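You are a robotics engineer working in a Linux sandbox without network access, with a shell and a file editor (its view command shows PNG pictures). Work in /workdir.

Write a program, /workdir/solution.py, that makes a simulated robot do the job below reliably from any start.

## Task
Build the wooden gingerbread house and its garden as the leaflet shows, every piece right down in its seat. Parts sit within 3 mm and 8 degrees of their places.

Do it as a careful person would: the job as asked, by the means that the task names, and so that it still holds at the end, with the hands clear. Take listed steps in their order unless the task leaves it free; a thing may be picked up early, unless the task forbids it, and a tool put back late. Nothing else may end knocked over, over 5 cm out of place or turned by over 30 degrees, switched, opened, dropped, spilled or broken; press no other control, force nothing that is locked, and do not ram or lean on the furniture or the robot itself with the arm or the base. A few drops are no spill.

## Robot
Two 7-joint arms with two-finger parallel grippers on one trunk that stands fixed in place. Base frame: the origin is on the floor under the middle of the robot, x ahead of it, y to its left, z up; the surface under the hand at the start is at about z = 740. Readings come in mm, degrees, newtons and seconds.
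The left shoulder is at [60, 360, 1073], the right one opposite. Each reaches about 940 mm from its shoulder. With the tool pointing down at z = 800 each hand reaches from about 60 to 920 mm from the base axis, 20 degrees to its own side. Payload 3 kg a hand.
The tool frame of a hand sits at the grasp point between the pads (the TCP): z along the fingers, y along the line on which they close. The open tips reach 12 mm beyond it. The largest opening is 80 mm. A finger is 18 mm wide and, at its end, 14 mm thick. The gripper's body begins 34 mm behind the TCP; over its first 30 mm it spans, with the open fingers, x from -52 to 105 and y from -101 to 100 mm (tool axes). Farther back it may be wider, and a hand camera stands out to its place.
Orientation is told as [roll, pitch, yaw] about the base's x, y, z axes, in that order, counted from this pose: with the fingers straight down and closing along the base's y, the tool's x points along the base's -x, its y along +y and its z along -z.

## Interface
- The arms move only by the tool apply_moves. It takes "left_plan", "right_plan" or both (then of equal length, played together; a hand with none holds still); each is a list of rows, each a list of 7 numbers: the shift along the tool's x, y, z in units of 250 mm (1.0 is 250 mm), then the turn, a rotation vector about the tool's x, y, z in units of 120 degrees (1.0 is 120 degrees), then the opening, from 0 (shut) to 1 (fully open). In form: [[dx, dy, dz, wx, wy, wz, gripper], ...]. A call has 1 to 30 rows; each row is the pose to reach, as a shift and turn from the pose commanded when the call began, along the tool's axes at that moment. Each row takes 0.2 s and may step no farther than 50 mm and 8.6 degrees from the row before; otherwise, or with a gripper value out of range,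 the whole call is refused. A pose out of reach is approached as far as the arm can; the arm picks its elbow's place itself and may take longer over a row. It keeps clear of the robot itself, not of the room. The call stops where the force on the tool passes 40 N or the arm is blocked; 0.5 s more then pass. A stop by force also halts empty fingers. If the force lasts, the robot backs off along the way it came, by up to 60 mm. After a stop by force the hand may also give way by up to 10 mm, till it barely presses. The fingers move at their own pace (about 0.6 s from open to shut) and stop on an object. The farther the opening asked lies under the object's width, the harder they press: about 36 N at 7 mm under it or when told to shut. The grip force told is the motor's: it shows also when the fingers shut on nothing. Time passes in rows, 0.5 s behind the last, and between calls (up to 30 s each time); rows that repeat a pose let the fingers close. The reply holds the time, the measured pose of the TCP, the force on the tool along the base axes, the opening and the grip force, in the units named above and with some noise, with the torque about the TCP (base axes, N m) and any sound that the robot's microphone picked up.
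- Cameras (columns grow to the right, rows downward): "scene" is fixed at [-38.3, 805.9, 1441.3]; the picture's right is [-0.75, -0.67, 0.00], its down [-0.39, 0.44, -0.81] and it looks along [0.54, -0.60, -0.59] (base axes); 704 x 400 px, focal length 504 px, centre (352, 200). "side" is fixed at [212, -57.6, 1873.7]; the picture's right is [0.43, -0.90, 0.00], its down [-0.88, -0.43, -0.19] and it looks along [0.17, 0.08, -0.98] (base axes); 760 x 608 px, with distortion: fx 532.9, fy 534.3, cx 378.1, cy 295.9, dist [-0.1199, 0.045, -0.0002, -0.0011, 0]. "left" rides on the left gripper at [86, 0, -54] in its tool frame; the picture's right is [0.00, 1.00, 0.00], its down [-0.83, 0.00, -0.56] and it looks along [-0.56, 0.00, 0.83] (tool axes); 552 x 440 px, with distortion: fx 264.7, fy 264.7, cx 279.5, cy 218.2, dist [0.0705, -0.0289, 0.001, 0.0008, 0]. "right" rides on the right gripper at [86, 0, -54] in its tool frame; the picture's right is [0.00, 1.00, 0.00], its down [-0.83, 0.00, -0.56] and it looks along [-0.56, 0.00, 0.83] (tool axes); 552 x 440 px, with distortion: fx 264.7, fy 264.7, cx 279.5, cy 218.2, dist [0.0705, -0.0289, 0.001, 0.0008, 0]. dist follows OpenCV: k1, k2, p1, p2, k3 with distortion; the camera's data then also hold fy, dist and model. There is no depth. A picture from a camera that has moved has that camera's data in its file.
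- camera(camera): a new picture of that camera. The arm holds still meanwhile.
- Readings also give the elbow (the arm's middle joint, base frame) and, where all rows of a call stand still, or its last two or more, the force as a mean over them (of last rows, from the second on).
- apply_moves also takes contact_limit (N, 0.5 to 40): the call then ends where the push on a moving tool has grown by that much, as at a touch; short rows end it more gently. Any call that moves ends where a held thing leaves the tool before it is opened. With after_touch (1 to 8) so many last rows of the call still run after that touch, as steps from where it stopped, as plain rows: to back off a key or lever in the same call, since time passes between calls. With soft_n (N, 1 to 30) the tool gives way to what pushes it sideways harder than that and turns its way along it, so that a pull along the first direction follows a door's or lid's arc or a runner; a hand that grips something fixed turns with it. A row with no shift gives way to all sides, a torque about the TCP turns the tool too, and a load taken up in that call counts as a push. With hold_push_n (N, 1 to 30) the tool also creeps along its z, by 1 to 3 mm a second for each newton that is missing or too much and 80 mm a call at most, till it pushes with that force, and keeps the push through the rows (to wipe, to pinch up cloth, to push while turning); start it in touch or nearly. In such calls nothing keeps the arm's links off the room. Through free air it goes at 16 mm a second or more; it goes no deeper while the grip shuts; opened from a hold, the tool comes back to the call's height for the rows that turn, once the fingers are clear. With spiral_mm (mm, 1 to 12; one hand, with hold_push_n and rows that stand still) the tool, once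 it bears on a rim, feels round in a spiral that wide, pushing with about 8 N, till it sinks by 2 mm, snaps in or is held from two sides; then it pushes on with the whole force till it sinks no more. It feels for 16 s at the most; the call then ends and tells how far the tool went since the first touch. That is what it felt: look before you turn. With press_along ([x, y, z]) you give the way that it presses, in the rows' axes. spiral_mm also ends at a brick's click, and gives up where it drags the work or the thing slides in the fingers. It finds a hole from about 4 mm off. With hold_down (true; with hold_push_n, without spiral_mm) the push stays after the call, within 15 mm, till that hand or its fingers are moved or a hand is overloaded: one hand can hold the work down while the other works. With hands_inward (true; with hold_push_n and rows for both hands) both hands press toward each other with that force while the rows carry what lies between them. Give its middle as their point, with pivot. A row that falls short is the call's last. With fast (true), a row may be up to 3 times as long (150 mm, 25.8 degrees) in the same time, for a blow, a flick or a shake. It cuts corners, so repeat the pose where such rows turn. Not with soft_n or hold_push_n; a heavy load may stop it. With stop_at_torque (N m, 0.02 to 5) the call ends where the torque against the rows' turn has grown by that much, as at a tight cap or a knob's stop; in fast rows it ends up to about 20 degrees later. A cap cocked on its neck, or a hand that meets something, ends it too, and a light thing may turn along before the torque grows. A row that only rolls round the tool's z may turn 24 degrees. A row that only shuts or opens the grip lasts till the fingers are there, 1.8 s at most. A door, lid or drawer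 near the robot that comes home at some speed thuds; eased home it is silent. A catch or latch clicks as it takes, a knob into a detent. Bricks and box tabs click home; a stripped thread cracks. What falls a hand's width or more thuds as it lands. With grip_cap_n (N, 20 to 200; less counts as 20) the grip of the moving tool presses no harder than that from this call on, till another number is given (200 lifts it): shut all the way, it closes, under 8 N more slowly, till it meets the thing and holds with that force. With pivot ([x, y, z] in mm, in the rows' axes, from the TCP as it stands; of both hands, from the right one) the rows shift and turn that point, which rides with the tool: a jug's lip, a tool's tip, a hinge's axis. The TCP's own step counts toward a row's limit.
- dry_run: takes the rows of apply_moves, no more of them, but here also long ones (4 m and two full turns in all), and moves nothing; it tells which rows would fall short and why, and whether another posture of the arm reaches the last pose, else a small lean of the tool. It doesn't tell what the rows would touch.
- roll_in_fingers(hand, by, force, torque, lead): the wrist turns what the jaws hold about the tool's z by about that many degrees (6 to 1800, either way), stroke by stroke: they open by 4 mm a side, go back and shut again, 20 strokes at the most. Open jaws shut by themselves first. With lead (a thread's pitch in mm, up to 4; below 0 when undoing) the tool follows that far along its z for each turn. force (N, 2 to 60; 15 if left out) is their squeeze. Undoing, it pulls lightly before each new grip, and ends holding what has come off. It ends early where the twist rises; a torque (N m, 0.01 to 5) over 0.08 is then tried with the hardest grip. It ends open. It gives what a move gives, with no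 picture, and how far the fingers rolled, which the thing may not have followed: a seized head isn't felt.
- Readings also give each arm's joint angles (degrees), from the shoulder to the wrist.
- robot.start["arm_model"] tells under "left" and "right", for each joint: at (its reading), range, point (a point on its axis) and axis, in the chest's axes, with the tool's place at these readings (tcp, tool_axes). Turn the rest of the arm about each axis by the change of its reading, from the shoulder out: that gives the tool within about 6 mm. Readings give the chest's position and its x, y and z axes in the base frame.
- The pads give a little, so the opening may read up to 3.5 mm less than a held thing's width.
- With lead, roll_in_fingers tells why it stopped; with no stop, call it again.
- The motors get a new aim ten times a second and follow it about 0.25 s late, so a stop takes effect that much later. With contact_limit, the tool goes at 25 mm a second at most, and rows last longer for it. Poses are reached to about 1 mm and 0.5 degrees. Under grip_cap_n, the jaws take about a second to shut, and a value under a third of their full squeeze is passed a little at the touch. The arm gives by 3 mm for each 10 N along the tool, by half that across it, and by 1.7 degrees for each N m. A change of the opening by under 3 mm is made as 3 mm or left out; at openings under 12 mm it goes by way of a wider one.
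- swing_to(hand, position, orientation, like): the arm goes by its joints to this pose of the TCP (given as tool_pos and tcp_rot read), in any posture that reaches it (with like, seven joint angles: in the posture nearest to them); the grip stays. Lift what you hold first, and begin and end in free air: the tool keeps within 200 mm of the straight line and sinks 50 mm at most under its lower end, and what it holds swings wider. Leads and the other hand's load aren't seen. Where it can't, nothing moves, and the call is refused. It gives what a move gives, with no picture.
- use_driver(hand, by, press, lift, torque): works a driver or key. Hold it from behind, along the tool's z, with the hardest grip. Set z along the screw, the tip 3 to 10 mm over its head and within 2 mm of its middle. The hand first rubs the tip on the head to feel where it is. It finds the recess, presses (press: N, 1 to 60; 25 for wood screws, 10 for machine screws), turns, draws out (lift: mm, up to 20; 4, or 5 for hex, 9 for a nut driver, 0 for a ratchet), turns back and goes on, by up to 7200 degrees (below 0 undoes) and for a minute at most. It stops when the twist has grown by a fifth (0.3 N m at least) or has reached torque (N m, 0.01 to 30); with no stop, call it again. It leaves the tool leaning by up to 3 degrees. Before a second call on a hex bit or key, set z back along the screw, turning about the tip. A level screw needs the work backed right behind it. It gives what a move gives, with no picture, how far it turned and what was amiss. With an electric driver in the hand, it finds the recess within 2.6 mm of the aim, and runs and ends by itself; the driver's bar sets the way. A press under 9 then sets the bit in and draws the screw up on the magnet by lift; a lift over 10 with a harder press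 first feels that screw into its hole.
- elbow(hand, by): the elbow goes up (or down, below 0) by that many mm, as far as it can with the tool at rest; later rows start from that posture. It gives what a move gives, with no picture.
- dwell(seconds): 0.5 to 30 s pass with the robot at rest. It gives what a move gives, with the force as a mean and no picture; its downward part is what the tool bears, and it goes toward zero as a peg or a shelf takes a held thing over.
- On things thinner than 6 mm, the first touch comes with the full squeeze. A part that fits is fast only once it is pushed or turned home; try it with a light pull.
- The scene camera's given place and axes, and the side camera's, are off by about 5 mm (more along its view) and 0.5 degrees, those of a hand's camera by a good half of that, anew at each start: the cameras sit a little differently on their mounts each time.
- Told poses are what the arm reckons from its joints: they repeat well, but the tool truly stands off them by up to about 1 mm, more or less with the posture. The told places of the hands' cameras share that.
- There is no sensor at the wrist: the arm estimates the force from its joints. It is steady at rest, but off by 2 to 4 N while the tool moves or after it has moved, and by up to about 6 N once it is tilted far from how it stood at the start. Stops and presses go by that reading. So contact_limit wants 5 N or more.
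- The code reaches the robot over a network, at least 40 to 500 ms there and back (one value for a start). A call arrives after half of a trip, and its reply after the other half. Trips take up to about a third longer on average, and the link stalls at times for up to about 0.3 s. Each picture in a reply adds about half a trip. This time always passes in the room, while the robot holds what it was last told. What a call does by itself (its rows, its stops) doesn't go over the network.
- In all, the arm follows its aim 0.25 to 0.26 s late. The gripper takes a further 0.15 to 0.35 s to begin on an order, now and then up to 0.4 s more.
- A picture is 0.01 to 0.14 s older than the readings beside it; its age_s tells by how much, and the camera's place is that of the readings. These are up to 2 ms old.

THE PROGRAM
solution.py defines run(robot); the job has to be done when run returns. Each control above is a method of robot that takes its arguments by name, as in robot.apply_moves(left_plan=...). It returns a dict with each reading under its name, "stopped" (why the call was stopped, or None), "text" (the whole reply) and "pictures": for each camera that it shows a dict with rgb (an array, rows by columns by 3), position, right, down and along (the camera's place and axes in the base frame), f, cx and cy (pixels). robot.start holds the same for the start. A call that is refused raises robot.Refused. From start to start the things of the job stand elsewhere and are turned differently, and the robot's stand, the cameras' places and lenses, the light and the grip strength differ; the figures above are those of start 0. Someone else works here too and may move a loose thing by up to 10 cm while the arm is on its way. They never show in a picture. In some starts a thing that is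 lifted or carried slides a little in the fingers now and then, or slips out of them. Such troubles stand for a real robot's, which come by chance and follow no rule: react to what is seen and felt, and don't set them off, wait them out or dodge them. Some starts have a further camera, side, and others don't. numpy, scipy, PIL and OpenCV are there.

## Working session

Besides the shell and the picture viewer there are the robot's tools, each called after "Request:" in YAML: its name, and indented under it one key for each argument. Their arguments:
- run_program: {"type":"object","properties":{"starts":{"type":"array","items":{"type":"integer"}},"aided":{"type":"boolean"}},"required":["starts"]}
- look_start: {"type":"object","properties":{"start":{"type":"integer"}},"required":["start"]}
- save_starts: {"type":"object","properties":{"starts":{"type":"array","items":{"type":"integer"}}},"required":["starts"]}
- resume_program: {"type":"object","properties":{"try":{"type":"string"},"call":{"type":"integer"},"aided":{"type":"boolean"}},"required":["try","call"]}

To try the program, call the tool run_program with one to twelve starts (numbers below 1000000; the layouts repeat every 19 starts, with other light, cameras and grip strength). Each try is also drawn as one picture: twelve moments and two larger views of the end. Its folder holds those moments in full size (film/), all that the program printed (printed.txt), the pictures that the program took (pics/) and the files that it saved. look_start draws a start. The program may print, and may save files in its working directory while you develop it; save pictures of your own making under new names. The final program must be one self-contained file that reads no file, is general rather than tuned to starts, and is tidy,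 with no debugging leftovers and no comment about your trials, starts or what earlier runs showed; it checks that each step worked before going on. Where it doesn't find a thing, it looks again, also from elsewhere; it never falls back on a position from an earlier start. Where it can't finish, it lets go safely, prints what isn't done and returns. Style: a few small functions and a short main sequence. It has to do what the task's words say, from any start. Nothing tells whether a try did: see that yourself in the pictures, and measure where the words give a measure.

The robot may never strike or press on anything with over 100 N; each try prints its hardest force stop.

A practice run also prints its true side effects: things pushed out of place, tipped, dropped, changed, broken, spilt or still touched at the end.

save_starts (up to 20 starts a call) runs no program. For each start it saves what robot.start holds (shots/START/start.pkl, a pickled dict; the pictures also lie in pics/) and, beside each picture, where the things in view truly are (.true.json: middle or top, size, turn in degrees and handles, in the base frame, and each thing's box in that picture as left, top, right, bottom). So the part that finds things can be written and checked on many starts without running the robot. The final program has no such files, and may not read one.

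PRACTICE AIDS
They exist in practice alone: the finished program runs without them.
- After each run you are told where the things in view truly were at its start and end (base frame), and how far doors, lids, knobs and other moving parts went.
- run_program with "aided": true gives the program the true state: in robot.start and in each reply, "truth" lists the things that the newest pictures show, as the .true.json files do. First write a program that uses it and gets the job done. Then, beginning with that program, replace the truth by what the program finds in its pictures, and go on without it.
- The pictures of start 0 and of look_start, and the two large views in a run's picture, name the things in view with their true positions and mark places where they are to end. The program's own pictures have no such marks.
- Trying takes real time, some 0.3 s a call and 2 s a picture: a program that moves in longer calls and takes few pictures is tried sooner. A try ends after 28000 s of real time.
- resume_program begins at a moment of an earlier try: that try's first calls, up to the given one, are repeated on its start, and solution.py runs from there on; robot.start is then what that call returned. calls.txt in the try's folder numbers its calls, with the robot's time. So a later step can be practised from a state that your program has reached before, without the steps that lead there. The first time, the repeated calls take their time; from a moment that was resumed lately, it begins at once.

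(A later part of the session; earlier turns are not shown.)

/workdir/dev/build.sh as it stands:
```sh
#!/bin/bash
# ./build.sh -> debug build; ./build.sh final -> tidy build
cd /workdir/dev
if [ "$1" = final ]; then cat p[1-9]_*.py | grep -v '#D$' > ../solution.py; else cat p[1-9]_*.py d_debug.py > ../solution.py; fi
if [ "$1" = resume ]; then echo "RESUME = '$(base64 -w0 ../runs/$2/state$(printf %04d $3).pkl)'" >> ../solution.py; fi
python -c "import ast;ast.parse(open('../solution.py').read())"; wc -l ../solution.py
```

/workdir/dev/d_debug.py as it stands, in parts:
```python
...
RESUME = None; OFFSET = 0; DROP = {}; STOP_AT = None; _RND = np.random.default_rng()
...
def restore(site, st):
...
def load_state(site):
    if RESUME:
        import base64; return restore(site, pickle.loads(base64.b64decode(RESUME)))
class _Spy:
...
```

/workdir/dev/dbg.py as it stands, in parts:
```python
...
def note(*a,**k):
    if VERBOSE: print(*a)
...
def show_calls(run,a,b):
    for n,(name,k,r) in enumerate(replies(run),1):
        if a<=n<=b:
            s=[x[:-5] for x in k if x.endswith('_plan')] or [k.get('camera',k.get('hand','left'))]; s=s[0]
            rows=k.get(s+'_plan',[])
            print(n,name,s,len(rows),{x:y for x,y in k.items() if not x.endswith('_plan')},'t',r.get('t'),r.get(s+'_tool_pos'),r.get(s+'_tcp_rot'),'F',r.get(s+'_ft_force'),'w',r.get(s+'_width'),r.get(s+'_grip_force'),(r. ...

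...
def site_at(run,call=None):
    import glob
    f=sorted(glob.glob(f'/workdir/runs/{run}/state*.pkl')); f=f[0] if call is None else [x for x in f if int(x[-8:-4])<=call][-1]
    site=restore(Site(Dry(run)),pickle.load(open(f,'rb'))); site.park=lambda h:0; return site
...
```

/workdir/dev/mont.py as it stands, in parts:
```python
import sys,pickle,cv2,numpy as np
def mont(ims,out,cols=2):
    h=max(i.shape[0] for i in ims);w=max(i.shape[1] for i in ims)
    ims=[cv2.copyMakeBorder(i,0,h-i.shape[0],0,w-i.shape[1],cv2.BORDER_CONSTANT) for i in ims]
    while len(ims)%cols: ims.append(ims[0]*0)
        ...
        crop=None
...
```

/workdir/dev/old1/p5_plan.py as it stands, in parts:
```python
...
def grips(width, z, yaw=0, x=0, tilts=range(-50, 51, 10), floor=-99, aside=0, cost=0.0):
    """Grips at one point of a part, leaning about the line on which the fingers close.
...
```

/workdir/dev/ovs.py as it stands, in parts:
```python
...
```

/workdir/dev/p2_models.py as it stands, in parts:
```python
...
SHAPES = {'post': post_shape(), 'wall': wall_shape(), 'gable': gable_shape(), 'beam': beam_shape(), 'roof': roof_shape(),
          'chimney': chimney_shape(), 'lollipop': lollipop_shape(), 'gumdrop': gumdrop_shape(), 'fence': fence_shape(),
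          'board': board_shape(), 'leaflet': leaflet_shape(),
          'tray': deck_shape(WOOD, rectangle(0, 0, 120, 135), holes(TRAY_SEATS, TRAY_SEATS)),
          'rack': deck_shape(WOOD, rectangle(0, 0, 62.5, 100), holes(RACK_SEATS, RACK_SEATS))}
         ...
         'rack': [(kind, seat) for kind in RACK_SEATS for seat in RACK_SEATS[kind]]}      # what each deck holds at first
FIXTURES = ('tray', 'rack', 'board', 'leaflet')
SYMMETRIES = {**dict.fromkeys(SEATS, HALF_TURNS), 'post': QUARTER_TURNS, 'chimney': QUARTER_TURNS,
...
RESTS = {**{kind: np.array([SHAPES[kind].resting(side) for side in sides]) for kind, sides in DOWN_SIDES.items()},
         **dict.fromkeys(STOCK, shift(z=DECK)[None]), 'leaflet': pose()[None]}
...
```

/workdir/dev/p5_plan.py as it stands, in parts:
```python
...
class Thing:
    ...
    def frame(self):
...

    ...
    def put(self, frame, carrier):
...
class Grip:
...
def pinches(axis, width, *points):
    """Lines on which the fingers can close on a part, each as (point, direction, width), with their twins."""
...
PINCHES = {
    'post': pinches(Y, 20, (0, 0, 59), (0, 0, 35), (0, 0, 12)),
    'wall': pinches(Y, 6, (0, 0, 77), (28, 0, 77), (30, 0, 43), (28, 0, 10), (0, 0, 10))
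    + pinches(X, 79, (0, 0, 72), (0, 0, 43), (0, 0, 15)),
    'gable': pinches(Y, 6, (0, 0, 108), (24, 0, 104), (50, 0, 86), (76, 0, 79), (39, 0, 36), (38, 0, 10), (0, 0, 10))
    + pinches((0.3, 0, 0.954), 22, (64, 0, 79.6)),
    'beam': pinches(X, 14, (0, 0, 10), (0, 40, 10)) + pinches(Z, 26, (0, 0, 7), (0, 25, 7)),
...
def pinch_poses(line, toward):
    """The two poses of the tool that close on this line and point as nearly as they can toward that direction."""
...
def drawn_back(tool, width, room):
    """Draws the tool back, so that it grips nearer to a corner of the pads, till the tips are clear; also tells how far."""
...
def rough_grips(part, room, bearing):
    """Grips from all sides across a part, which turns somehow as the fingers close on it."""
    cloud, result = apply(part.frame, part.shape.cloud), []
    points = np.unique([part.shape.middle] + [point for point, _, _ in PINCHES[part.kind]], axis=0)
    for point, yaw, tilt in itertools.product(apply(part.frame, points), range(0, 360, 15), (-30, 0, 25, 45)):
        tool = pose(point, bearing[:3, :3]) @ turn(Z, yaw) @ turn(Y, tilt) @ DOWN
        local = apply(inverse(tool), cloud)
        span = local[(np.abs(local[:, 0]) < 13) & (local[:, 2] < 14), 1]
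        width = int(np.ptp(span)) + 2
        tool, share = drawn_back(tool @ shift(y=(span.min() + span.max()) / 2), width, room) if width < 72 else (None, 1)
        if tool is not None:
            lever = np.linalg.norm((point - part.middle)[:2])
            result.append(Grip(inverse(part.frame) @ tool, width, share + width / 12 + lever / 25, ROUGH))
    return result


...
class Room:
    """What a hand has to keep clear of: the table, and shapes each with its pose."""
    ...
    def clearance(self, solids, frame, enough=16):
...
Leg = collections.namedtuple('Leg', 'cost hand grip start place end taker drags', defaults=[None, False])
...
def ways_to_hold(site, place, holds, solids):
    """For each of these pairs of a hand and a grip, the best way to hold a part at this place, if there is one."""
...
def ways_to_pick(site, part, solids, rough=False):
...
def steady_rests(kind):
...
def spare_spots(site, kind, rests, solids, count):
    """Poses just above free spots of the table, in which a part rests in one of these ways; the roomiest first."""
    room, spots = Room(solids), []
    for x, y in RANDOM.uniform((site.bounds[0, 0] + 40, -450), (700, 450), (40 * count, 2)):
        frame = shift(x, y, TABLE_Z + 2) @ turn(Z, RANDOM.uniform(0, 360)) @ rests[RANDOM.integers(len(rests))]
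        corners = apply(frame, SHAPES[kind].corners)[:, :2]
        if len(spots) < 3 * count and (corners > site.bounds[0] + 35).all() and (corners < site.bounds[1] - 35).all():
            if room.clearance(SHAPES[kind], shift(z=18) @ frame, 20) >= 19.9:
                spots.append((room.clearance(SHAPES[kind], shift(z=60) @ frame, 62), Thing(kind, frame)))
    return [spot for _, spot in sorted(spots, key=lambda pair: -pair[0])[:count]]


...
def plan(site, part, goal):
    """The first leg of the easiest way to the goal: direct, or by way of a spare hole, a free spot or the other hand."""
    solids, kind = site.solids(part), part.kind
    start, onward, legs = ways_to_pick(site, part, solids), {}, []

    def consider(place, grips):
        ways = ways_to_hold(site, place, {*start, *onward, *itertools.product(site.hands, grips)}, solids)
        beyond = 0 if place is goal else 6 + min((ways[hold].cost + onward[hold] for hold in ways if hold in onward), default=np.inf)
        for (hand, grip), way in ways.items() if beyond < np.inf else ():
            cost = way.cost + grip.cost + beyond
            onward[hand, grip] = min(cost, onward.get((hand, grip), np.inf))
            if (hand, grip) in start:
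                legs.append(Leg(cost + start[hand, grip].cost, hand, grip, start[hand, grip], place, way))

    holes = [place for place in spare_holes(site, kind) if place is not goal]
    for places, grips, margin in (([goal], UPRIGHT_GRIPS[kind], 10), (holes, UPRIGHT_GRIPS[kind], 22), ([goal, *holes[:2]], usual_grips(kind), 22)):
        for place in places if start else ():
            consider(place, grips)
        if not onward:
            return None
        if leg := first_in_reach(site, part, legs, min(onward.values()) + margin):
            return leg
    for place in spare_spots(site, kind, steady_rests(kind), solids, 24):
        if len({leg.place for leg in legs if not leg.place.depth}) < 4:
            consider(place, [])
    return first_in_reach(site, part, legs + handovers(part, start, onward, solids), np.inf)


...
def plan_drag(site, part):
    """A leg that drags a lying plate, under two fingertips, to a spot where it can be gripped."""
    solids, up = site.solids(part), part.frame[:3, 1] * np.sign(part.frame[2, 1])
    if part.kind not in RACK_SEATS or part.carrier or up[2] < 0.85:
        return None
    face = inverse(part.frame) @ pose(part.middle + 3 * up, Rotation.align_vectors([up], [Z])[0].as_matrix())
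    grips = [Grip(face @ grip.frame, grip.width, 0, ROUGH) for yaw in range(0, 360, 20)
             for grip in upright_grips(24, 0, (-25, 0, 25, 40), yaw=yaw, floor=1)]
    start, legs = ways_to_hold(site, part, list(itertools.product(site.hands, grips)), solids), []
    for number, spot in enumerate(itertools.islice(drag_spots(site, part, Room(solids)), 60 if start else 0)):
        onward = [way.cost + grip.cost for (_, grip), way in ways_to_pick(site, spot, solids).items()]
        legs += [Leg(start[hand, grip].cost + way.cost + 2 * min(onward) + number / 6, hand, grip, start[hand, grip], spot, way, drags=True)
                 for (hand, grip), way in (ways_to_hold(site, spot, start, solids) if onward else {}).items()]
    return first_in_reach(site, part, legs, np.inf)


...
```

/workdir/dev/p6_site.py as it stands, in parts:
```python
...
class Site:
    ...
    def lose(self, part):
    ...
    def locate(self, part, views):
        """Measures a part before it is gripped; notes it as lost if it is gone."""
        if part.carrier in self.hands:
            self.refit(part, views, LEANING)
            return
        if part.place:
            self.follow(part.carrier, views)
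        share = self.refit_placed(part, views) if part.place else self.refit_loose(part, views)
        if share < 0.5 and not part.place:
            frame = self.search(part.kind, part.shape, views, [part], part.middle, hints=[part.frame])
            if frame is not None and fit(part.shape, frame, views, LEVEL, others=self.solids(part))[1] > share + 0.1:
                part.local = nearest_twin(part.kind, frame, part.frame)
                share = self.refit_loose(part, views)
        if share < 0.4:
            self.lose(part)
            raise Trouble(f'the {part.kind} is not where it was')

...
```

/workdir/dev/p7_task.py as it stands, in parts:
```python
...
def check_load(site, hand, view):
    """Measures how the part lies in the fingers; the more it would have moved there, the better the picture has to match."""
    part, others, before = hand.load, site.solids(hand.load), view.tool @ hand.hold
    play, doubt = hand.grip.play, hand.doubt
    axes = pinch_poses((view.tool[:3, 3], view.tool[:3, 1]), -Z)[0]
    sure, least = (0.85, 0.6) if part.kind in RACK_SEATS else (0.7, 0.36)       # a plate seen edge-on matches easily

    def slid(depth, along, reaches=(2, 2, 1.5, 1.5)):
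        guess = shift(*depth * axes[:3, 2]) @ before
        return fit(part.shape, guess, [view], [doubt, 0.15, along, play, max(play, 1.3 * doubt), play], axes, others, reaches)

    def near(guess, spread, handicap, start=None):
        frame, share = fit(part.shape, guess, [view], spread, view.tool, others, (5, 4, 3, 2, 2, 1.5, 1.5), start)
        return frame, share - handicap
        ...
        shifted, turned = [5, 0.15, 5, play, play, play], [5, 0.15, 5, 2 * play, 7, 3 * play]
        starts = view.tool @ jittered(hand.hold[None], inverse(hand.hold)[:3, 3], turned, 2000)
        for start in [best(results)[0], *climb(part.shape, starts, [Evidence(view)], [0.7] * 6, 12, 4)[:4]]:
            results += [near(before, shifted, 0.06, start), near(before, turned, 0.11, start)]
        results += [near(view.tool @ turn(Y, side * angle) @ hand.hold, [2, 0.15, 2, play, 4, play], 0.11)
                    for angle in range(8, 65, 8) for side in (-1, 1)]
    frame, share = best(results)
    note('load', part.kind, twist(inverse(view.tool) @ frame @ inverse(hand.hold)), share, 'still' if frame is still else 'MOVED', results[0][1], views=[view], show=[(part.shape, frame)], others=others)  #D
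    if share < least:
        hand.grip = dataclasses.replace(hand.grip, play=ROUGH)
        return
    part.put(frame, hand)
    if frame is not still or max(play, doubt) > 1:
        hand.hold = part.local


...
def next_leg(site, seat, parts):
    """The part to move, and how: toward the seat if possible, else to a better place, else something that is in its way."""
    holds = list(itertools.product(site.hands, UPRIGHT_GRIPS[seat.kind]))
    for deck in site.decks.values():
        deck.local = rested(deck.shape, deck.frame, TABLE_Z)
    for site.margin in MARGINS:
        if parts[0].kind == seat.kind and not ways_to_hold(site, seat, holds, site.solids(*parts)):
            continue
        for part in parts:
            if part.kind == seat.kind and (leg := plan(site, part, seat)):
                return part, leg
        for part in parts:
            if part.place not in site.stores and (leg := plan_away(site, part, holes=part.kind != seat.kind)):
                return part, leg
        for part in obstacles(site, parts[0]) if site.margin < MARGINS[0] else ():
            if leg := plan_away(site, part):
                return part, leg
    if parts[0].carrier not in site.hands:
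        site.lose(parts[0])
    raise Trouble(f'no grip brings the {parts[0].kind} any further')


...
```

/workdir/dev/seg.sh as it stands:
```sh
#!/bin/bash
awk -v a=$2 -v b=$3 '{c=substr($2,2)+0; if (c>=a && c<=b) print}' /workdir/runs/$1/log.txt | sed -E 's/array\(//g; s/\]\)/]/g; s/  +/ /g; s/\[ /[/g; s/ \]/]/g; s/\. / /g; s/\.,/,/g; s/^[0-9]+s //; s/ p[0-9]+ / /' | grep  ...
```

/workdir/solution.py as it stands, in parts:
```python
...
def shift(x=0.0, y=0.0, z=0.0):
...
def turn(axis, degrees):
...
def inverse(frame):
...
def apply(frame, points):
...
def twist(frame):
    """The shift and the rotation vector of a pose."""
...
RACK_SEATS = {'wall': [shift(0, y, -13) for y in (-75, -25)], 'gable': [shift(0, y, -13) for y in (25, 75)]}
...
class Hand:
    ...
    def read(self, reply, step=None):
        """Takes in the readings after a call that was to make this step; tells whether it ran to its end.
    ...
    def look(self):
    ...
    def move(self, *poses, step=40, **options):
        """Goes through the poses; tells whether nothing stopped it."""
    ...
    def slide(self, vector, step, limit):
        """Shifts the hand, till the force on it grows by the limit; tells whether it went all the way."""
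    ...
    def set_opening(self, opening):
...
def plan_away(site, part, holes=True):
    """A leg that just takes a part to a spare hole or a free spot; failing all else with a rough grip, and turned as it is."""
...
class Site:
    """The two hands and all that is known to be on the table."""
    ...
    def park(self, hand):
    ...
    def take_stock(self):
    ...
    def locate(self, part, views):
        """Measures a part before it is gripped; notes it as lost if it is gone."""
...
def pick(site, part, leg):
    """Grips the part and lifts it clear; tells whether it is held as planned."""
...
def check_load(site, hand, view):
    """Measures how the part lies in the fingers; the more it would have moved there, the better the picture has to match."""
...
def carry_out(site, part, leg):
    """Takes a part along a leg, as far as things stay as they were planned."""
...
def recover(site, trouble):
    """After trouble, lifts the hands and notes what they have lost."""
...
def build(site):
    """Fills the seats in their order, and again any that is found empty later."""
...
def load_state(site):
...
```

```bash
cd /workdir/dev; python - <<'E'
s=open('p5_plan.py').read()
s=s.replace("    + pinches((0.3, 0, 0.954), 22, (64, 0, 79.6)),","    + pinches(Z, 14, (82, 0, 79)),")
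open('p5_plan.py','w').write(s)
E
cat > t62.py <<'E'
from dbg import *
for run,c in (('020_start9',301),('020_start9',313),('020_start9',379),('020_start11',328),('020_start11',353),('020_start11',366),('020_start7',348)):
    site=site_at(run,c); site.margin=2.5
    ps=[t for t in site.things+site.lost if t.kind in RACK_SEATS and not t.place]
    part=[p for p in ps if abs(p.frame[2,1])>.5][0]
    if part not in site.things: site.things.append(part)
    ways=ways_to_pick(site,part,site.solids(part))
    print(run,c,part.kind,part.middle,part.frame[2,:3],len(ways))
    for (h,g),w in sorted(ways.items(),key=lambda i:i[1].cost+i[0][1].cost)[:4]:
        print('    ',h.side,g.width,round(g.cost,2),round(w.cost,1),g.frame[:3,3],'tilt',round(np.degrees(np.arccos(abs(g.frame[1,2])))))
E
OMP_NUM_THREADS=1 python t62.py
cat > e_hook.py <<'E'

def _run(robot):
    site = Site(robot); load_state(site); _STATE['site'] = None; del _STATE['site']
    for h in site.hands: site.park(h)
    part = [t for t in site.things if t.kind == 'gable' and not t.place][0]
    for tilt in (0, 15, -15, 30, -30, 45, -40, 0):
        try:
            site.take_stock()
            part = [t for t in site.things if t.kind == 'gable' and not t.place][0]
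            solids = site.solids(part); room = Room([*solids, (part.shape, part.frame)]); grips = []
            for point, axis, width in PINCHES['gable'][-2:]:
                for upright in pinch_poses((apply(part.frame, point), part.frame[:3, :3] @ axis), -Z):
                    tool, share = drawn_back(upright @ turn(Y, tilt), width, room)
                    if tool is not None: grips.append(Grip(inverse(part.frame) @ tool, width, 1, 2))
            ways = ways_to_hold(site, part, list(itertools.product(site.hands, grips)), solids)
            if not ways: note('NO WAY', tilt); continue
            (hand, grip), way = min(ways.items(), key=lambda i: i[1].cost)
            note('LEG', 'gable', hand.side, tilt, way.cost, grip.frame[:3, 3], part.middle, part.frame[2, :3])
            leg = Leg(0, hand, grip, way._replace(out=Z), part, way)
            pick(site, part, leg)
            if not hand.load: continue
            hand.move(shift(z=60) @ hand.aim, step=20); hand.move(shift(z=-40) @ hand.aim, step=40); hand.move(shift(z=40) @ hand.aim, step=40)
            check_load(site, hand, hand.look()); note('held', hand.width, twist(part.local @ grip.frame))
            hand.move(shift(z=-55) @ hand.aim, step=20); hand.slide((0, 0, -52), 4, 7)
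            hand.load = None; part.put(part.frame, None); hand.set_opening(30); hand.move(shift(z=90) @ hand.aim, step=20)
            site.locate(part, [hand.look()])
        except Trouble as trouble:
            recover(site, trouble)
E
./build.sh resume 020_start7 348; cat e_hook.py >> ../solution.py; grep -n "^348\b\|^ *348" ../runs/020_start7/calls.txt | cut -c1-100; ls ../runs/020_start7/state*
```

```text
020_start9 301 gable [786.67 165.2  777.89] [0.42 0.87 0.26] 1
     left 14 1.9 12.2 [82.22 11.75 79.  ] tilt 36
020_start9 313 gable [787.21 165.26 777.46] [0.41 0.87 0.26] 1
     left 14 2 12.2 [82.12 13.06 79.  ] tilt 37
020_start9 379 gable [791.66 174.66 772.75] [0.34 0.91 0.23] 0
020_start11 328 gable [751.58 331.82 754.15] [ 0.03  0.98 -0.18] 2
     left 14 1.5 4.3 [79.73  6.12 79.  ] tilt 17
     left 14 1.5 4.3 [79.73  6.12 79.  ] tilt 17
020_start11 353 gable [751.58 331.82 754.15] [ 0.03  0.98 -0.18] 2
     left 14 1.5 4.3 [79.73  6.12 79.  ] tilt 17
     left 14 1.5 4.3 [79.73  6.12 79.  ] tilt 17
020_start11 366 gable [751.16 331.59 753.47] [ 0.03  0.99 -0.16] 2
     left 14 1.6 4.8 [79.24  7.34 79.  ] tilt 17
     left 14 1.6 4.8 [79.24  7.34 79.  ] tilt 17
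020_start7 348 gable [780.75 272.11 759.19] [ 0.15  0.97 -0.18] 15
     left 14 1 0.1 [82. -0. 79.] tilt 9
     left 14 1 0.1 [82. -0. 79.] tilt 9
     left 14 1 0.4 [82. -0. 79.] tilt 6
     left 14 1 0.4 [82. -0. 79.] tilt 24
2203 ../solution.py
348:348 674.9 s apply_moves
../runs/020_start7/state0098.pkl
../runs/020_start7/state0125.pkl
../runs/020_start7/state0151.pkl
../runs/020_start7/state0176.pkl
../runs/020_start7/state0201.pkl
../runs/020_start7/state0229.pkl
../runs/020_start7/state0254.pkl
../runs/020_start7/state0285.pkl
../runs/020_start7/state0313.pkl
../runs/020_start7/state0347.pkl
../runs/020_start7/state0360.pkl
../runs/020_start7/state0378.pkl
../runs/020_start7/state0395.pkl
../runs/020_start7/state0451.pkl
../runs/020_start7/state0481.pkl
../runs/020_start7/state0495.pkl
../runs/020_start7/state0534.pkl
../runs/020_start7/state0570.pkl
../runs/020_start7/state0598.pklbase64: ../runs/020_start7/state0348.pkl: No such file or directory
```

```bash
cd /workdir/dev; python - <<'E'
s=open('e_hook.py').read()
s=s.replace("    for tilt in","""    try:
        carry_out(site, part, plan_away(site, part, holes=False))
        if part.carrier in site.hands: carry_out(site, part, plan_away(site, part, holes=False))
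    except Trouble as trouble: recover(site, trouble)
    for tilt in""")
open('e_hook.py','w').write(s)
E
./build.sh resume 020_start7 347; cat e_hook.py >> ../solution.py
```

```text
2203 ../solution.py
```

Request:
resume_program:
  try: "020_start7"
  call: 347
  aided: true

```text
start 7: the program ran to its end; ended at 795 s after 90 calls; force stops 0; side effects: none; picture: runs/021_start7/film.png
truly, at the start (base frame, mm): snowy base board middle [677.0, -24.0, 749.0], turned -92.0 degrees; grooved corner post middle [638.0, -271.0, 787.0], turned -93.0 degrees; grooved corner post middle [635.0, -331.0, 787.0], turned -93.0 degrees; grooved corner post middle [631.0, -391.0, 787.0], turned -93.0 degrees; grooved corner post middle [628.0, -451.0, 787.0], turned -93.0 degrees; window wall middle [595.0, 263.0, 788.0], turned -93.0 degrees; window wall middle [645.0, 261.0, 788.0], turned -93.0 degrees; door gable middle [695.0, 258.0, 809.0], turned -93.0 degrees; door gable middle [745.0, 256.0, 809.0], turned -93.0 degrees; white ridge beam middle [428.0, -231.0, 753.0], turned 179.0 degrees; roof panel middle [473.0, 228.0, 756.0], turned -103.0 degrees; roof panel middle [553.0, 420.0, 756.0], turned 144.0 degrees; red chimney middle [508.0, -8.0, 763.0], turned -180.0 degrees; wooden lollipop middle [706.0, -316.0, 791.0], turned -93.0 degrees; wooden lollipop middle [700.0, -415.0, 791.0], turned -93.0 degrees; wooden gumdrop middle [856.0, -403.0, 756.0], turned 72.0 degrees
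truly, at the end (base frame, mm): snowy base board middle [677.0, -24.0, 749.0], turned -92.0 degrees; grooved corner post middle [759.0, 29.0, 787.0], turned 89.0 degrees; grooved corner post middle [755.0, -82.0, 787.0], turned 179.0 degrees; grooved corner post middle [669.0, 31.0, 787.0], turned 178.0 degrees; grooved corner post middle [666.0, -78.0, 787.0], turned -92.0 degrees; window wall middle [713.0, 30.0, 801.0], turned 178.0 degrees; window wall middle [711.0, -80.0, 801.0], turned 179.0 degrees; door gable middle [757.0, -27.0, 822.0], turned 88.0 degrees; door gable middle [667.0, 418.0, 749.0], turned -15.0 degrees; white ridge beam middle [428.0, -231.0, 753.0], turned 179.0 degrees; roof panel middle [473.0, 228.0, 756.0], turned -103.0 degrees; roof panel middle [553.0, 422.0, 757.0], turned 144.0 degrees; red chimney middle [508.0, -8.0, 763.0], turned -180.0 degrees; wooden lollipop middle [706.0, -316.0, 791.0], turned -93.0 degrees; wooden lollipop middle [700.0, -415.0, 791.0], turned -93.0 degrees; wooden gumdrop middle [856.0, -403.0, 756.0], turned 72.0 degrees
```

```bash
cd /workdir/dev; ./seg.sh 021_start7 0 400 "follow" 150
```

```text
c4 LEG gable left 1.3 14 2 [82 -0 79 9.36 122.74 122.74] spot 
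c7 refit gable [-1.03 -0.73 0.02 -0.39 0.38 -0.17] 0.81 #1
c9 refit gable [0.66 -0.3 -0.76 -0.06 -0.49 0.2] 0.73 #2
c9 refit gable [-0.27 0.08 0.49 0.19 0.15 -0.07] 0.77 #3
c13 gripped gable 14.0 [0.47 0.18 0.5 0.1 0.09 -0.14] 
c16 load gable [0.1 0.09 0.02 0.07 0.1 0.04] 0.71 still 0.71 #4
c23 refit gable [0.28 -3.5 -0.79 -1.61 -0.52 0.9] 0.44 #5
c23 search gable [([671, 415, 743.], -0.0, 0.47), ([671, 415, 743.], -0.0, 0.47), ([663, 415, 743.], -0.0, 0.0), ([695, 426, 743.], -0.0, 0.0)] #6
c23 refit gable [-0.08 -0.14 0.09 0.01 -0.05 0.] 0.53 #7
c23 LEG gable left 0 1.58 [-81.99 10.4 79.] [671.14 415.07 742.9] [0 1 -0.] 
c26 refit gable [2.87 -0.34 1.89 -0.02 -1.05 -0.04] 0.28 #8
c26 search gable [([667, 419, 743.], 0.0, 0.44), ([667, 418, 743.], -0.0, 0.0), ([655, 416, 743.], -0.0, 0.0), ([658, 423, 743.], -0.0, 0.0)] #9
c26 refit gable [0.01 0.02 0.04 -0 -0.03 0.] 0.51 #10
c26 LEG gable left 15 1.75 [-77.06 12.09 79.] [666.54 418.97 743.21] [0 1 0.] 
c29 refit gable [0.33 0.2 0.35 -0.01 -0.22 0.01] 0.46 #11
c29 search gable [([666, 420, 749.], 0.06, 1.37), ([666, 420, 749.], 0.06, 1.27), ([591, 418, 743.], 0.0, 0.0), ([664, 414, 743.], -0.0, 0.0)] #12
c29 refit gable [-0.1 -1.32 -0.07 -0.04 0.01 0.04] 0.95 #13
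c31 refit gable [-0.06 -2.1 -1.02 -0.15 0.02 0.02] 0.89 #14
c31 refit gable [-0.02 -1.57 0.26 0.58 -0.1 -0.03] 0.82 #15
c35 gripped gable 14.0 [0.34 -0.11 0.01 -0.05 -0.06 -0.01] 
c38 load gable [1.21 0.28 0.33 -0.1 0.15 -0.57] 0.94 still 0.94 #16
c42 load gable [0.09 0.13 -0.03 0.06 -0.11 -0.08] 0.95 still 0.95 #17
c42 held 14.0 [0.95 0.41 0.3 0.01 0.09 -0.64] 
c47 refit gable [-0.64 -4.19 -0.32 -0.64 -0.13 -0.08] 0.94 #18
c47 LEG gable left -15 2.08 [87.8 11.7 79.] [666.88 419.75 748.75] [0.07 1 0.06] 
c51 refit gable [0.56 -1.64 0.27 0.13 -0.06 -0.18] 0.84 #19
c53 refit gable [-0.29 -0.96 -0.09 0.36 0.06 -0.03] 0.83 #20
c53 refit gable [0.01 -1.18 -0 0.03 0.02 0.2] 0.85 #21
c57 gripped gable 13.6 [0.07 -0.12 -0.3 -0.06 0.09 -0.33] 
c60 load gable [3.09 -0.39 -1.63 0.49 -14.28 1.75] 0.74 MOVED 0.23 #22
c64 load gable [1.09 -0.13 -0.57 0.44 -5.72 0.38] 0.75 MOVED 0.27 #23
c64 held 13.6 [4.16 -0.49 -1.63 0.88 -20.1 2.44] 
c69 refit gable [0.32 0.45 0.03 0.17 -0.08 -0.42] 0.15 #24
c69 search gable [([663, 421, 743.], 0.0, 0.45), ([664, 416, 743.], 0.0, 0.0), ([665, 422, 743.], 0.0, 0.0), ([645, 413, 743.], 0.0, 0.0)] #25
c69 refit gable [0.04 -0.01 -0.13 -0 -0.08 0.] 0.45 #26
c69 LEG gable left 30 3.08 [-83.64 12.96 79.] [662.81 420.86 743.] [0 1 0.] 
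c72 refit gable [-0.11 0.68 -1.37 0 -0.06 -0.] 0.37 #27
c72 search gable [([665, 418, 747.], 0.06, 1.01), ([665, 418, 747.], 0.05, 1.01), ([664, 420, 743.], -0.0, 0.55), ([664, 420, 744.], 0.0, 0.55)] #28
c72 refit gable [-0.26 -2.88 -0.16 -0.03 -0.01 -0.03] 0.86 #29
c74 refit gable [-0.06 -2.05 0.13 -0.23 -0.31 -0.28] 0.8 #30
c74 refit gable [-0.62 -2.1 -0.22 0.01 0.23 -0.81] 0.85 #31
c78 gripped gable 13.6 [0.15 0.05 -0.13 -0 0.16 -0.16] 
c81 load gable [0.3 -0.09 0.16 -0.53 0 0.27] 0.74 still 0.74 #32
c85 load gable [-2.16 -0.06 0.7 0.9 4.77 -0.57] 0.63 MOVED 0.46 #33
c85 held 13.6 [-1.99 -0.15 0.98 0.39 4.61 -0.12] 
c90 refit gable [-0.33 -0.94 -0.69 0.2 -0.1 5.35] 0.9 #34
c90 NO WAY -30 
c90 NO WAY 45 
c90 NO WAY -40 
c90 NO WAY 0 
c90 END cpu 12.05 wall 126.03 rss 130 
```

```bash
cd /workdir/dev; cat > t63.py <<'E'
from dbg import *
site=site_at('020_start7',347)
for t in site.things: print(t.kind,t.middle,bool(t.place))
print([t.kind for t in site.lost])
E
OMP_NUM_THREADS=1 python t63.py | grep -v True; python ovs.py 021_start7 5 12 22
```

```text
tray [ 597.36 -358.73  749.  ] False
rack [669.14 259.58 749.65] False
board [676.93 -23.52 749.15] False
leaflet [945.1  101.62 872.69] False
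roof [472.66 228.58 756.26] False
roof [552.06 420.95 756.33] False
beam [ 427.33 -230.86  753.07] False
chimney [507.4   -7.56 762.9 ] False
gumdrop [522.42 -93.17 756.02] False
gumdrop [ 765.37 -330.2   756.37] False
gumdrop [ 855.49 -402.86  756.26] False
gumdrop [ 405.54 -423.19  748.97] False
gable [780.75 272.11 759.19] False
[]
```

View /tmp/m.png

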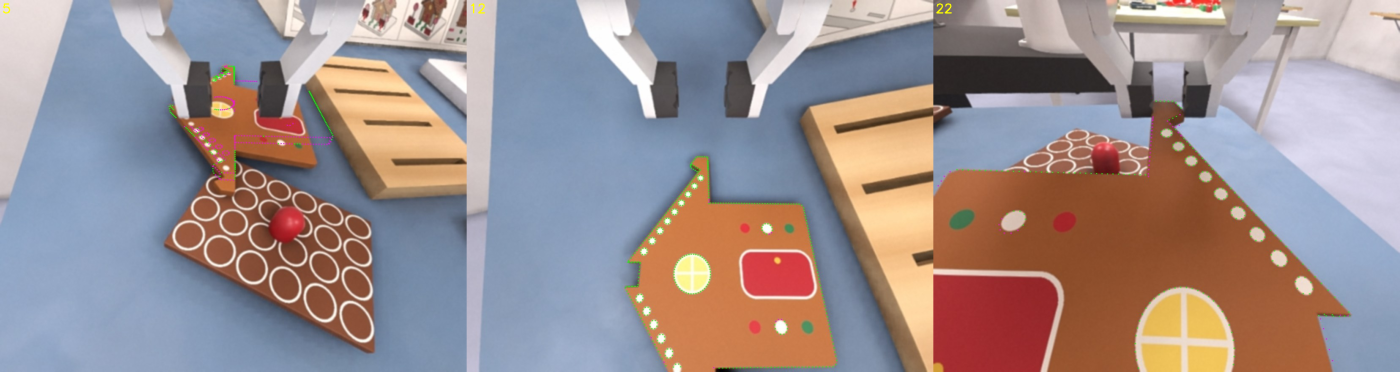

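```bash
cd /workdir/dev; cat > t63.py <<'E'
from dbg import *
site=site_at('020_start7',347)
part=[t for t in site.things if t.kind=='gable' and not t.place][0]
room=Room(site.solids(part))
for s in spare_spots(site,'gable',steady_rests('gable'),site.solids(part),10):
    print(s.middle,s.frame[:3,0],room.clearance(s.shape,shift(z=18)@s.frame,20),room.clearance(s.shape,shift(z=2)@s.frame,20))
print(RESTS['gable'], SHAPES['gable'].middle)
show_calls('021_start7',16,24)
E
OMP_NUM_THREADS=1 python t63.py | cut -c1-200
```

```text
[[[  1.    -0.     0.     0.  ]
  [  0.     0.     1.   -52.97]
  [ -0.    -1.     0.     3.  ]
  [  0.     0.     0.     1.  ]]] [ 0.    0.   63.75]
16 camera left 0 {'camera': 'left'} t None None None F None w None None 
17 apply_moves left 9 {} t 701.9 [592.6, 455.2, 810.2] [-10.8, 0.5, -12.3] F [1.2, 1.0, -1.5] w 14.0 20.3 
18 apply_moves left 9 {'contact_limit': 10} t 704.3 [592.4, 454.7, 776.2] [-11.0, 0.1, -12.3] F [-0.3, 0.4, 1.7] w 14.0 19.6 
19 apply_moves left 7 {'contact_limit': 7} t 706.3 [593.0, 454.4, 766.7] [-11.0, -0.2, -12.3] F [0.3, 0.9, 1.0] w 14.0 20.3 
20 apply_moves left 2 {} t 707.7 [592.9, 454.6, 766.5] [-10.7, 0.3, -12.3] F [-0.8, 1.9, 0.4] w 22.0 0.0 
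21 apply_moves left 4 {'contact_limit': 15} t 709.1 [593.2, 457.1, 781.0] [-10.8, 0.3, -12.3] F [-0.6, 1.1, -0.7] w 22.0 0.1 
22 apply_moves left 3 {} t 710.5 [593.4, 458.9, 826.0] [-10.7, 0.1, -12.3] F [0.2, -0.7, -0.3] w 22.0 0.1 
23 camera left 0 {'camera': 'left'} t None None None F None w None None 
24 apply_moves left 8 {} t 713.6 [755.2, 412.3, 832.3] [-0.2, 0.0, -12.1] F [-1.0, 2.1, -0.5] w 22.0 0.1 
```

```bash
cd /workdir/dev; python - <<'E'
s=open('p2_models.py').read()
s=s.replace("FIXTURES = ('tray', 'rack', 'board', 'leaflet')","FIXTURES, PLATES = ('tray', 'rack', 'board', 'leaflet'), ('wall', 'gable')")
open('p2_models.py','w').write(s)
s=open('p5_plan.py').read()
s=s.replace("""    cloud, result = apply(part.frame, part.shape.cloud), []
""","""    cloud, widest, result = apply(part.frame, part.shape.cloud), 25 if part.kind in PLATES else 72, []
""").replace("if width < 72 else (None, 1)","if width < widest else (None, 1)")
s=s.replace("RANDOM.uniform((site.bounds[0, 0] + 40, -450), (700, 450), (40 * count, 2))","RANDOM.uniform((site.bounds[0, 0] + 40, -550), (700, 550), (80 * count, 2))")
s=s.replace("part.kind not in RACK_SEATS or part.carrier","part.kind not in PLATES or part.carrier")
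s=s.replace("""        onward = [way.cost + grip.cost for (_, grip), way in ways_to_pick(site, spot, solids).items()]
""","""        if len({leg.place for leg in legs}) > 5:
            break
        onward = [way.cost + grip.cost for (_, grip), way in ways_to_pick(site, spot, solids).items()]
""")
open('p5_plan.py','w').write(s)
s=open('p6_site.py').read()
s=s.replace("""        if share < 0.5 and not part.place:
""","""        least = 0.55 if part.kind in PLATES and not part.place else 0.4
        if share < least + 0.1 and not part.place:
""").replace("""        if share < 0.4:
            self.lose(part)""","""        if share < least:
            self.lose(part)""")
open('p6_site.py','w').write(s)
s=open('p7_task.py').read()
s=s.replace("part.kind in RACK_SEATS else","part.kind in PLATES else")
s=s.replace("""            if part.place not in site.stores and (leg := plan_away(site, part, holes=part.kind != seat.kind)):""","""            if part.place not in site.stores and (leg := plan_away(site, part, part.kind != seat.kind) or plan_drag(site, part)):""")
open('p7_task.py','w').write(s)
E
ls ../runs/020_start10/state* | tail -5; ./build.sh resume 020_start10 211; echo "STOP_AT = 'gable'" >> ../solution.py
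```

```text
../runs/020_start10/state0211.pkl
../runs/020_start10/state0224.pkl
../runs/020_start10/state0274.pkl
../runs/020_start10/state0288.pkl
../runs/020_start10/state0292.pkl
2206 ../solution.py
```

Request:
resume_program:
  try: "020_start10"
  call: 211
  aided: true

```text
start 10: the program ran to its end; ended at 646 s after 118 calls; force stops 0; side effects: none; picture: runs/022_start10/film.png
truly, at the start (base frame, mm): snowy base board middle [542.0, 90.0, 749.0], turned 176.0 degrees; grooved corner post middle [548.0, -125.0, 787.0], turned -90.0 degrees; grooved corner post middle [548.0, -185.0, 787.0], turned -90.0 degrees; grooved corner post middle [548.0, -245.0, 787.0], turned -90.0 degrees; grooved corner post middle [548.0, -305.0, 787.0], turned -90.0 degrees; window wall middle [530.0, 385.0, 788.0], turned -126.0 degrees; window wall middle [570.0, 356.0, 788.0], turned -126.0 degrees; door gable middle [611.0, 327.0, 809.0], turned -126.0 degrees; door gable middle [651.0, 297.0, 809.0], turned -126.0 degrees; white ridge beam middle [349.0, 59.0, 753.0], turned 173.0 degrees; roof panel middle [384.0, 295.0, 756.0], turned 55.0 degrees; roof panel middle [423.0, 554.0, 756.0], turned -138.0 degrees; red chimney middle [513.0, -383.0, 751.0], turned -149.0 degrees; wooden lollipop middle [618.0, -165.0, 791.0], turned -90.0 degrees; wooden lollipop middle [618.0, -265.0, 791.0], turned -90.0 degrees; wooden gumdrop middle [340.0, 161.0, 756.0], turned 15.0 degrees
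truly, at the end (base frame, mm): snowy base board middle [542.0, 90.0, 749.0], turned 176.0 degrees; grooved corner post middle [592.0, 6.0, 787.0], turned 176.0 degrees; grooved corner post middle [482.0, 13.0, 787.0], turned 176.0 degrees; grooved corner post middle [598.0, 96.0, 787.0], turned 176.0 degrees; grooved corner post middle [488.0, 103.0, 787.0], turned 86.0 degrees; window wall middle [594.0, 52.0, 801.0], turned -94.0 degrees; window wall middle [485.0, 59.0, 801.0], turned -93.0 degrees; door gable middle [612.0, 326.0, 809.0], turned -125.0 degrees; door gable middle [648.0, 299.0, 809.0], turned -126.0 degrees; white ridge beam middle [349.0, 59.0, 753.0], turned 173.0 degrees; roof panel middle [384.0, 295.0, 756.0], turned 55.0 degrees; roof panel middle [423.0, 554.0, 756.0], turned -138.0 degrees; red chimney middle [513.0, -383.0, 751.0], turned -149.0 degrees; wooden lollipop middle [618.0, -165.0, 791.0], turned -90.0 degrees; wooden lollipop middle [618.0, -265.0, 791.0], turned -90.0 degrees; wooden gumdrop middle [340.0, 161.0, 756.0], turned 15.0 degrees
_run(_Spy(robot))
         ~~~~^^^^^^^^^^^^^
  File "solution.py", line 2113, in run
    build(site)
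    ~~~~~^^^^^^
  File "solution.py", line 2079, in build
    work_on(site, seat)
    ~~~~~~~^^^^^^^^^^^^
  File "solution.py", line 2033, in work_on
    dump_state(site)  #D
    ~~~~~~~~~~^^^^^^
  File "solution.py", line 2153, in dump_state
    if STOP_AT and site.seats and empty_seats(site)[0].kind == STOP_AT: raise SystemError('practice ends here')
                                                                        ^^^^^^^^^^^^^^^^^^^^^^^^^^^^^^^^^^^^^^^
SystemError: practice ends here
```

```bash
cd /workdir/dev; ./seg.sh 022_start10 0 400 "follow" 130 | grep -v "refit \(post\|roof\|gum\)" | head -60
```

```text
c1 LEG wall left 16.4 24 20.0 [-0 -20.31 43 19.54 -82.21 99.82] drag 
c5 refit wall [-0.57 0.9 0.69 -0.1 0 -0.01] 0.92 #1
c7 refit wall [-0.13 -0.04 -0.09 -0.01 0.01 -0.02] 0.9 #2
c7 refit wall [0.07 0.08 0.05 0 -0.02 0.] 0.92 #3
c14 refit wall [-0.14 0.15 0.51 -0.01 -0.33 -0.04] 0.91 #4
c15 LEG wall left 22.2 79 2 [0 -12.44 75.99 27.42 -27.42 86.94] hole 
c20 refit wall [0.39 -0.01 -0.66 0 0.03 0.04] 0.89 #5
c22 refit wall [0.2 -0.04 0.14 -0 0 0.02] 0.87 #6
c22 refit wall [-0.07 0.07 -0.07 0.01 -0.04 -0.02] 0.89 #7
c27 gripped wall 78.2 [0.14 0.08 -0.21 -0 -0.03 0.39] 
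c30 load wall [0.18 -0 -0.38 0.22 0.05 -0.13] 0.96 still 0.96 #8
c33 load wall [0.08 -0.01 0.06 0.06 -0.1 0.07] 0.99 still 0.99 #9
c35 load wall [0.02 -0.04 -0.01 -0.09 -0.01 -0.14] 0.98 still 0.98 #11
c38 pushed wall False [-0.54 0.29 12.18 0.13 0.06 -0.15] 
c39 felt wall [-0.65 0.72 12.02 0.32 0.05 -0.15] 
c40 load wall [-0.09 0.03 -0.16 0.09 0.58 0.09] 0.99 still 0.99 #13
c43 load wall [-0.01 0.02 -0.04 0.05 0.17 0.07] 0.97 still 0.97 #14
c46 pushed wall False [0.27 0.6 13.26 0.05 0.1 0.06] 
c47 felt wall [0.18 0.9 13.19 0.15 0.1 -0.04] 
c48 spiral t: 521.6 | left_tool_pos: [519.5, 391.7, 832.8] | left_tcp_rot: [0.7, -35.7, -35.1] | left_ft_force: [0.3, -1.7, 7.7] |
c48 felt wall [-0.37 0.38 11.29 0.15 0.1 1.36] 
c49 load wall [-1.68 -0.01 -1.92 -0.01 3.94 -0.03] 0.75 MOVED 0.48 #16
c52 load wall [-0.03 -0.05 0.02 -0.18 0.09 -0.34] 0.95 still 0.95 #17
c55 pushed wall False [0.07 0.35 13.72 -0.18 -0.1 -0.49] 
c56 felt wall [0.17 0.46 13.57 0.02 -0.18 -0.55] 
c57 spiral t: 547.6 | left_tool_pos: [518.2, 392.6, 830.2] | left_tcp_rot: [0.6, -40.0, -37.1] | left_ft_force: [-0.3, -2.1, 7.7] 
c57 felt wall [0.19 0.93 11.71 0.21 -0.19 -0.75] 
c58 load wall [-1.65 -0.02 -1.64 -0.19 2.48 -0.12] 0.8 MOVED 0.52 #19
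c61 load wall [-0.03 -0.02 -0.01 -0.03 0.05 -0.1] 0.95 still 0.95 #20
c62 LEG wall left 13.2 79 2 [-0.14 -12.45 70.86 33.16 -32.81 84.47] hole 
c64 load wall [-0.22 0.01 -0.08 0.02 -0.19 0.02] 0.92 still 0.92 #22
c66 load wall [-0.08 0 0.01 0 0.15 0.] 0.95 still 0.95 #24
c69 pushed wall False [-0.13 -0.48 12.5 -0.05 0.03 -0.02] 
c70 felt wall [-0.19 0.21 12.34 0.15 0.02 -0.02] 
c71 load wall [-0.11 -0 -0.08 0.02 0.53 0.01] 0.96 still 0.96 #26
c74 load wall [-0.03 -0.01 -0.02 -0.03 0.18 -0.07] 0.95 still 0.95 #27
c77 pushed wall False [-0.55 -0.74 12.88 -0.27 -0.02 0.19] 
c78 felt wall [-0.6 -0.56 12.83 -0.07 -0.03 0.09] 
c79 spiral t: 591.4 | left_tool_pos: [518.4, 393.5, 827.7] | left_tcp_rot: [0.7, -43.1, -37.4] | left_ft_force: [-0.6, 1.4, 7.6] |
c79 felt wall [-1.06 1.08 11.07 0.13 -0.1 -0.28] 
c80 load wall [-1 0.03 -1.56 -0.14 2.17 -0.22] 0.83 still 0.83 #29
c83 load wall [-0.54 -0.02 -0.1 0.04 1.11 0.18] 0.94 still 0.94 #30
c88 pushed wall True [-0.2 -0.52 -0.78 0.06 -0.08 0.13] 
c89 load wall [-0.14 0.01 0.11 0.03 -0.11 0.07] 0.91 still 0.91 #32
c93 refit wall [0.19 -0.71 0.08 -0.28 -0.15 0.15] 0.74 #34
c93 left wall 0.74 1 [0.19 -0.71 0.08 -0.28 -0.15 0.15] 
c94 LEG wall left 6.7 6 0.25 [-26 0 81 0 -35 0.] goal 
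c97 refit wall [0.07 0.43 -0.16 0.31 -0.15 0.03] 0.83 #36
c99 refit wall [0.53 0.01 -0.1 0.06 -0.38 -0.14] 0.76 #38
c99 refit wall [0.1 0.13 -0.12 0.03 -0.07 0.16] 0.84 #40
c103 gripped wall 5.8 [0 0 0.29 -0.08 0.02 -0.32] 
c107 load wall [-0.02 0.03 0.01 0.03 -0.05 0.01] 0.85 still 0.85 #41
c109 load wall [-0.03 0.04 0.02 0.04 -0.06 -0.] 0.87 still 0.87 #43
c114 pushed wall True [0.06 0.75 0.94 0.16 -0.03 0.2] 
c118 refit wall [0.04 0.06 -0.48 -0.24 0.12 0.32] 0.77 #46
c118 left wall 0.77 1 [0.05 0.06 -0 -0.24 0.12 0.32] 
c118 Traceback (most recent call last):
 File "solution.py", line 2203, in run
 try: _run(_Spy(robot))
 ~~~~^^^^^^^^^^^^^
```

```bash
cd /workdir/dev; python - <<'E'
s=open('p5_plan.py').read()
s=s.replace("""        beyond = 0 if place is goal else 6 + min(""","""        beyond = 0 if place is goal else detour + min(""")
s=s.replace("""    start, onward, legs = ways_to_pick(site, part, solids), {}, []
""","""    start, onward, legs = ways_to_pick(site, part, solids), {}, []
    detour = 16 if kind in PLATES else 6        # the rack's slots are tight and have no lead-in
""")
open('p5_plan.py','w').write(s)
s=open('d_debug.py').read()
s=s.replace("""        import base64; return restore(site, pickle.loads(base64.b64decode(RESUME)))""","""        import base64; sts = [pickle.loads(base64.b64decode(r)) for r in RESUME.split()]
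        return restore(site, min(sts, key=lambda st: sum(np.abs(d['reading'] - h.reading).sum() for h, d in zip(site.hands, st['hands']))))""")
open('d_debug.py','w').write(s)
E
cat > multi.sh <<'E'
#!/bin/bash
# multi.sh KIND RUN... : build with the states before the first leg of that kind
cd /workdir/dev; ./build.sh >/dev/null; k=$1; shift; R=""
for r in "$@"; do c=$(grep -m1 "LEG $k" ../runs/$r/log.txt | awk '{print substr($2,2)}'); f=$(ls ../runs/$r/state*.pkl | awk -v c=$c '{n=substr($0,length($0)-7,4)+0; if(n<=c) f=$0} END{print f}'); echo $r $f; R="$R $(base64 -w0 $f)"; done
echo "RESUME = '$R'" >> ../solution.py
E
chmod +x multi.sh; ./multi.sh wall 020_start9 020_start10 020_start11 019_start5 019_start6 019_start7 019_start8;  echo "DROP = {'wall': 2, 'gable': 2}; STOP_AT = 'beam'" >> ../solution.py
```

```text
020_start9 ../runs/020_start9/state0182.pkl
020_start10 ../runs/020_start10/state0149.pkl
020_start11 ../runs/020_start11/state0146.pkl
019_start5 ../runs/019_start5/state0223.pkl
019_start6 ../runs/019_start6/state0268.pkl
019_start7 ../runs/019_start7/state0148.pkl
019_start8 ../runs/019_start8/state0148.pkl
```

Request:
resume_program:
  try: "020_start9"
  call: 182
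  aided: true

```text
start 9: the program ran to its end; ended at 1049 s after 358 calls; force stops 0; side effects: none; picture: runs/023_start9/film.png
truly, at the start (base frame, mm): snowy base board middle [610.0, 69.0, 749.0], turned -92.0 degrees; grooved corner post middle [646.0, -116.0, 787.0], turned -91.0 degrees; grooved corner post middle [645.0, -176.0, 787.0], turned -91.0 degrees; grooved corner post middle [644.0, -236.0, 787.0], turned -91.0 degrees; grooved corner post middle [643.0, -296.0, 787.0], turned -91.0 degrees; window wall middle [624.0, 359.0, 788.0], turned -87.0 degrees; window wall middle [674.0, 362.0, 788.0], turned -87.0 degrees; door gable middle [724.0, 364.0, 809.0], turned -87.0 degrees; door gable middle [774.0, 367.0, 809.0], turned -87.0 degrees; white ridge beam middle [439.0, 129.0, 753.0], turned -148.0 degrees; roof panel middle [506.0, 310.0, 756.0], turned -4.0 degrees; roof panel middle [557.0, 532.0, 756.0], turned -180.0 degrees; red chimney middle [488.0, -406.0, 763.0], turned -24.0 degrees; wooden lollipop middle [715.0, -157.0, 791.0], turned -91.0 degrees; wooden lollipop middle [714.0, -257.0, 791.0], turned -91.0 degrees; wooden gumdrop middle [771.0, -25.0, 756.0], turned 19.0 degrees
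truly, at the end (base frame, mm): snowy base board middle [609.0, 69.0, 749.0], turned -92.0 degrees; grooved corner post middle [691.0, 122.0, 787.0], turned 86.0 degrees; grooved corner post middle [688.0, 12.0, 787.0], turned -2.0 degrees; grooved corner post middle [601.0, 125.0, 787.0], turned 178.0 degrees; grooved corner post middle [598.0, 14.0, 787.0], turned -92.0 degrees; window wall middle [646.0, 124.0, 801.0], turned 178.0 degrees; window wall middle [643.0, 13.0, 801.0], turned -2.0 degrees; door gable middle [600.0, 69.0, 822.0], turned -92.0 degrees; door gable middle [689.0, 66.0, 822.0], turned 88.0 degrees; white ridge beam middle [439.0, 129.0, 753.0], turned -148.0 degrees; roof panel middle [506.0, 310.0, 756.0], turned -4.0 degrees; roof panel middle [557.0, 532.0, 756.0], turned -180.0 degrees; red chimney middle [488.0, -406.0, 763.0], turned -24.0 degrees; wooden lollipop middle [716.0, -157.0, 791.0], turned -91.0 degrees; wooden lollipop middle [714.0, -257.0, 791.0], turned -91.0 degrees; wooden gumdrop middle [507.0, -114.0, 762.0], turned -105.0 degrees
Trying again: the wall slipped out of the fingers.
Trying again: the fingers missed the wall.
Trying again: the wall slipped out of the fingers.
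Trying again: the gable slipped out of the fingers.
Trying again: the gable slipped out of the fingers.
Trying again: no grip brings the gable any further.
_run(_Spy(robot))
         ~~~~^^^^^^^^^^^^^
  File "solution.py", line 2114, in run
    build(site)
    ~~~~~^^^^^^
  File "solution.py", line 2080, in build
    work_on(site, seat)
    ~~~~~~~^^^^^^^^^^^^
  File "solution.py", line 2034, in work_on
    dump_state(site)  #D
    ~~~~~~~~~~^^^^^^
  File "solution.py", line 2154, in dump_state
    if STOP_AT and site.seats and empty_seats(site)[0].kind == STOP_AT: raise SystemError('practice ends here')
                                                                        ^^^^^^^^^^^^^^^^^^^^^^^^^^^^^^^^^^^^^^^
SystemError: practice ends here
```

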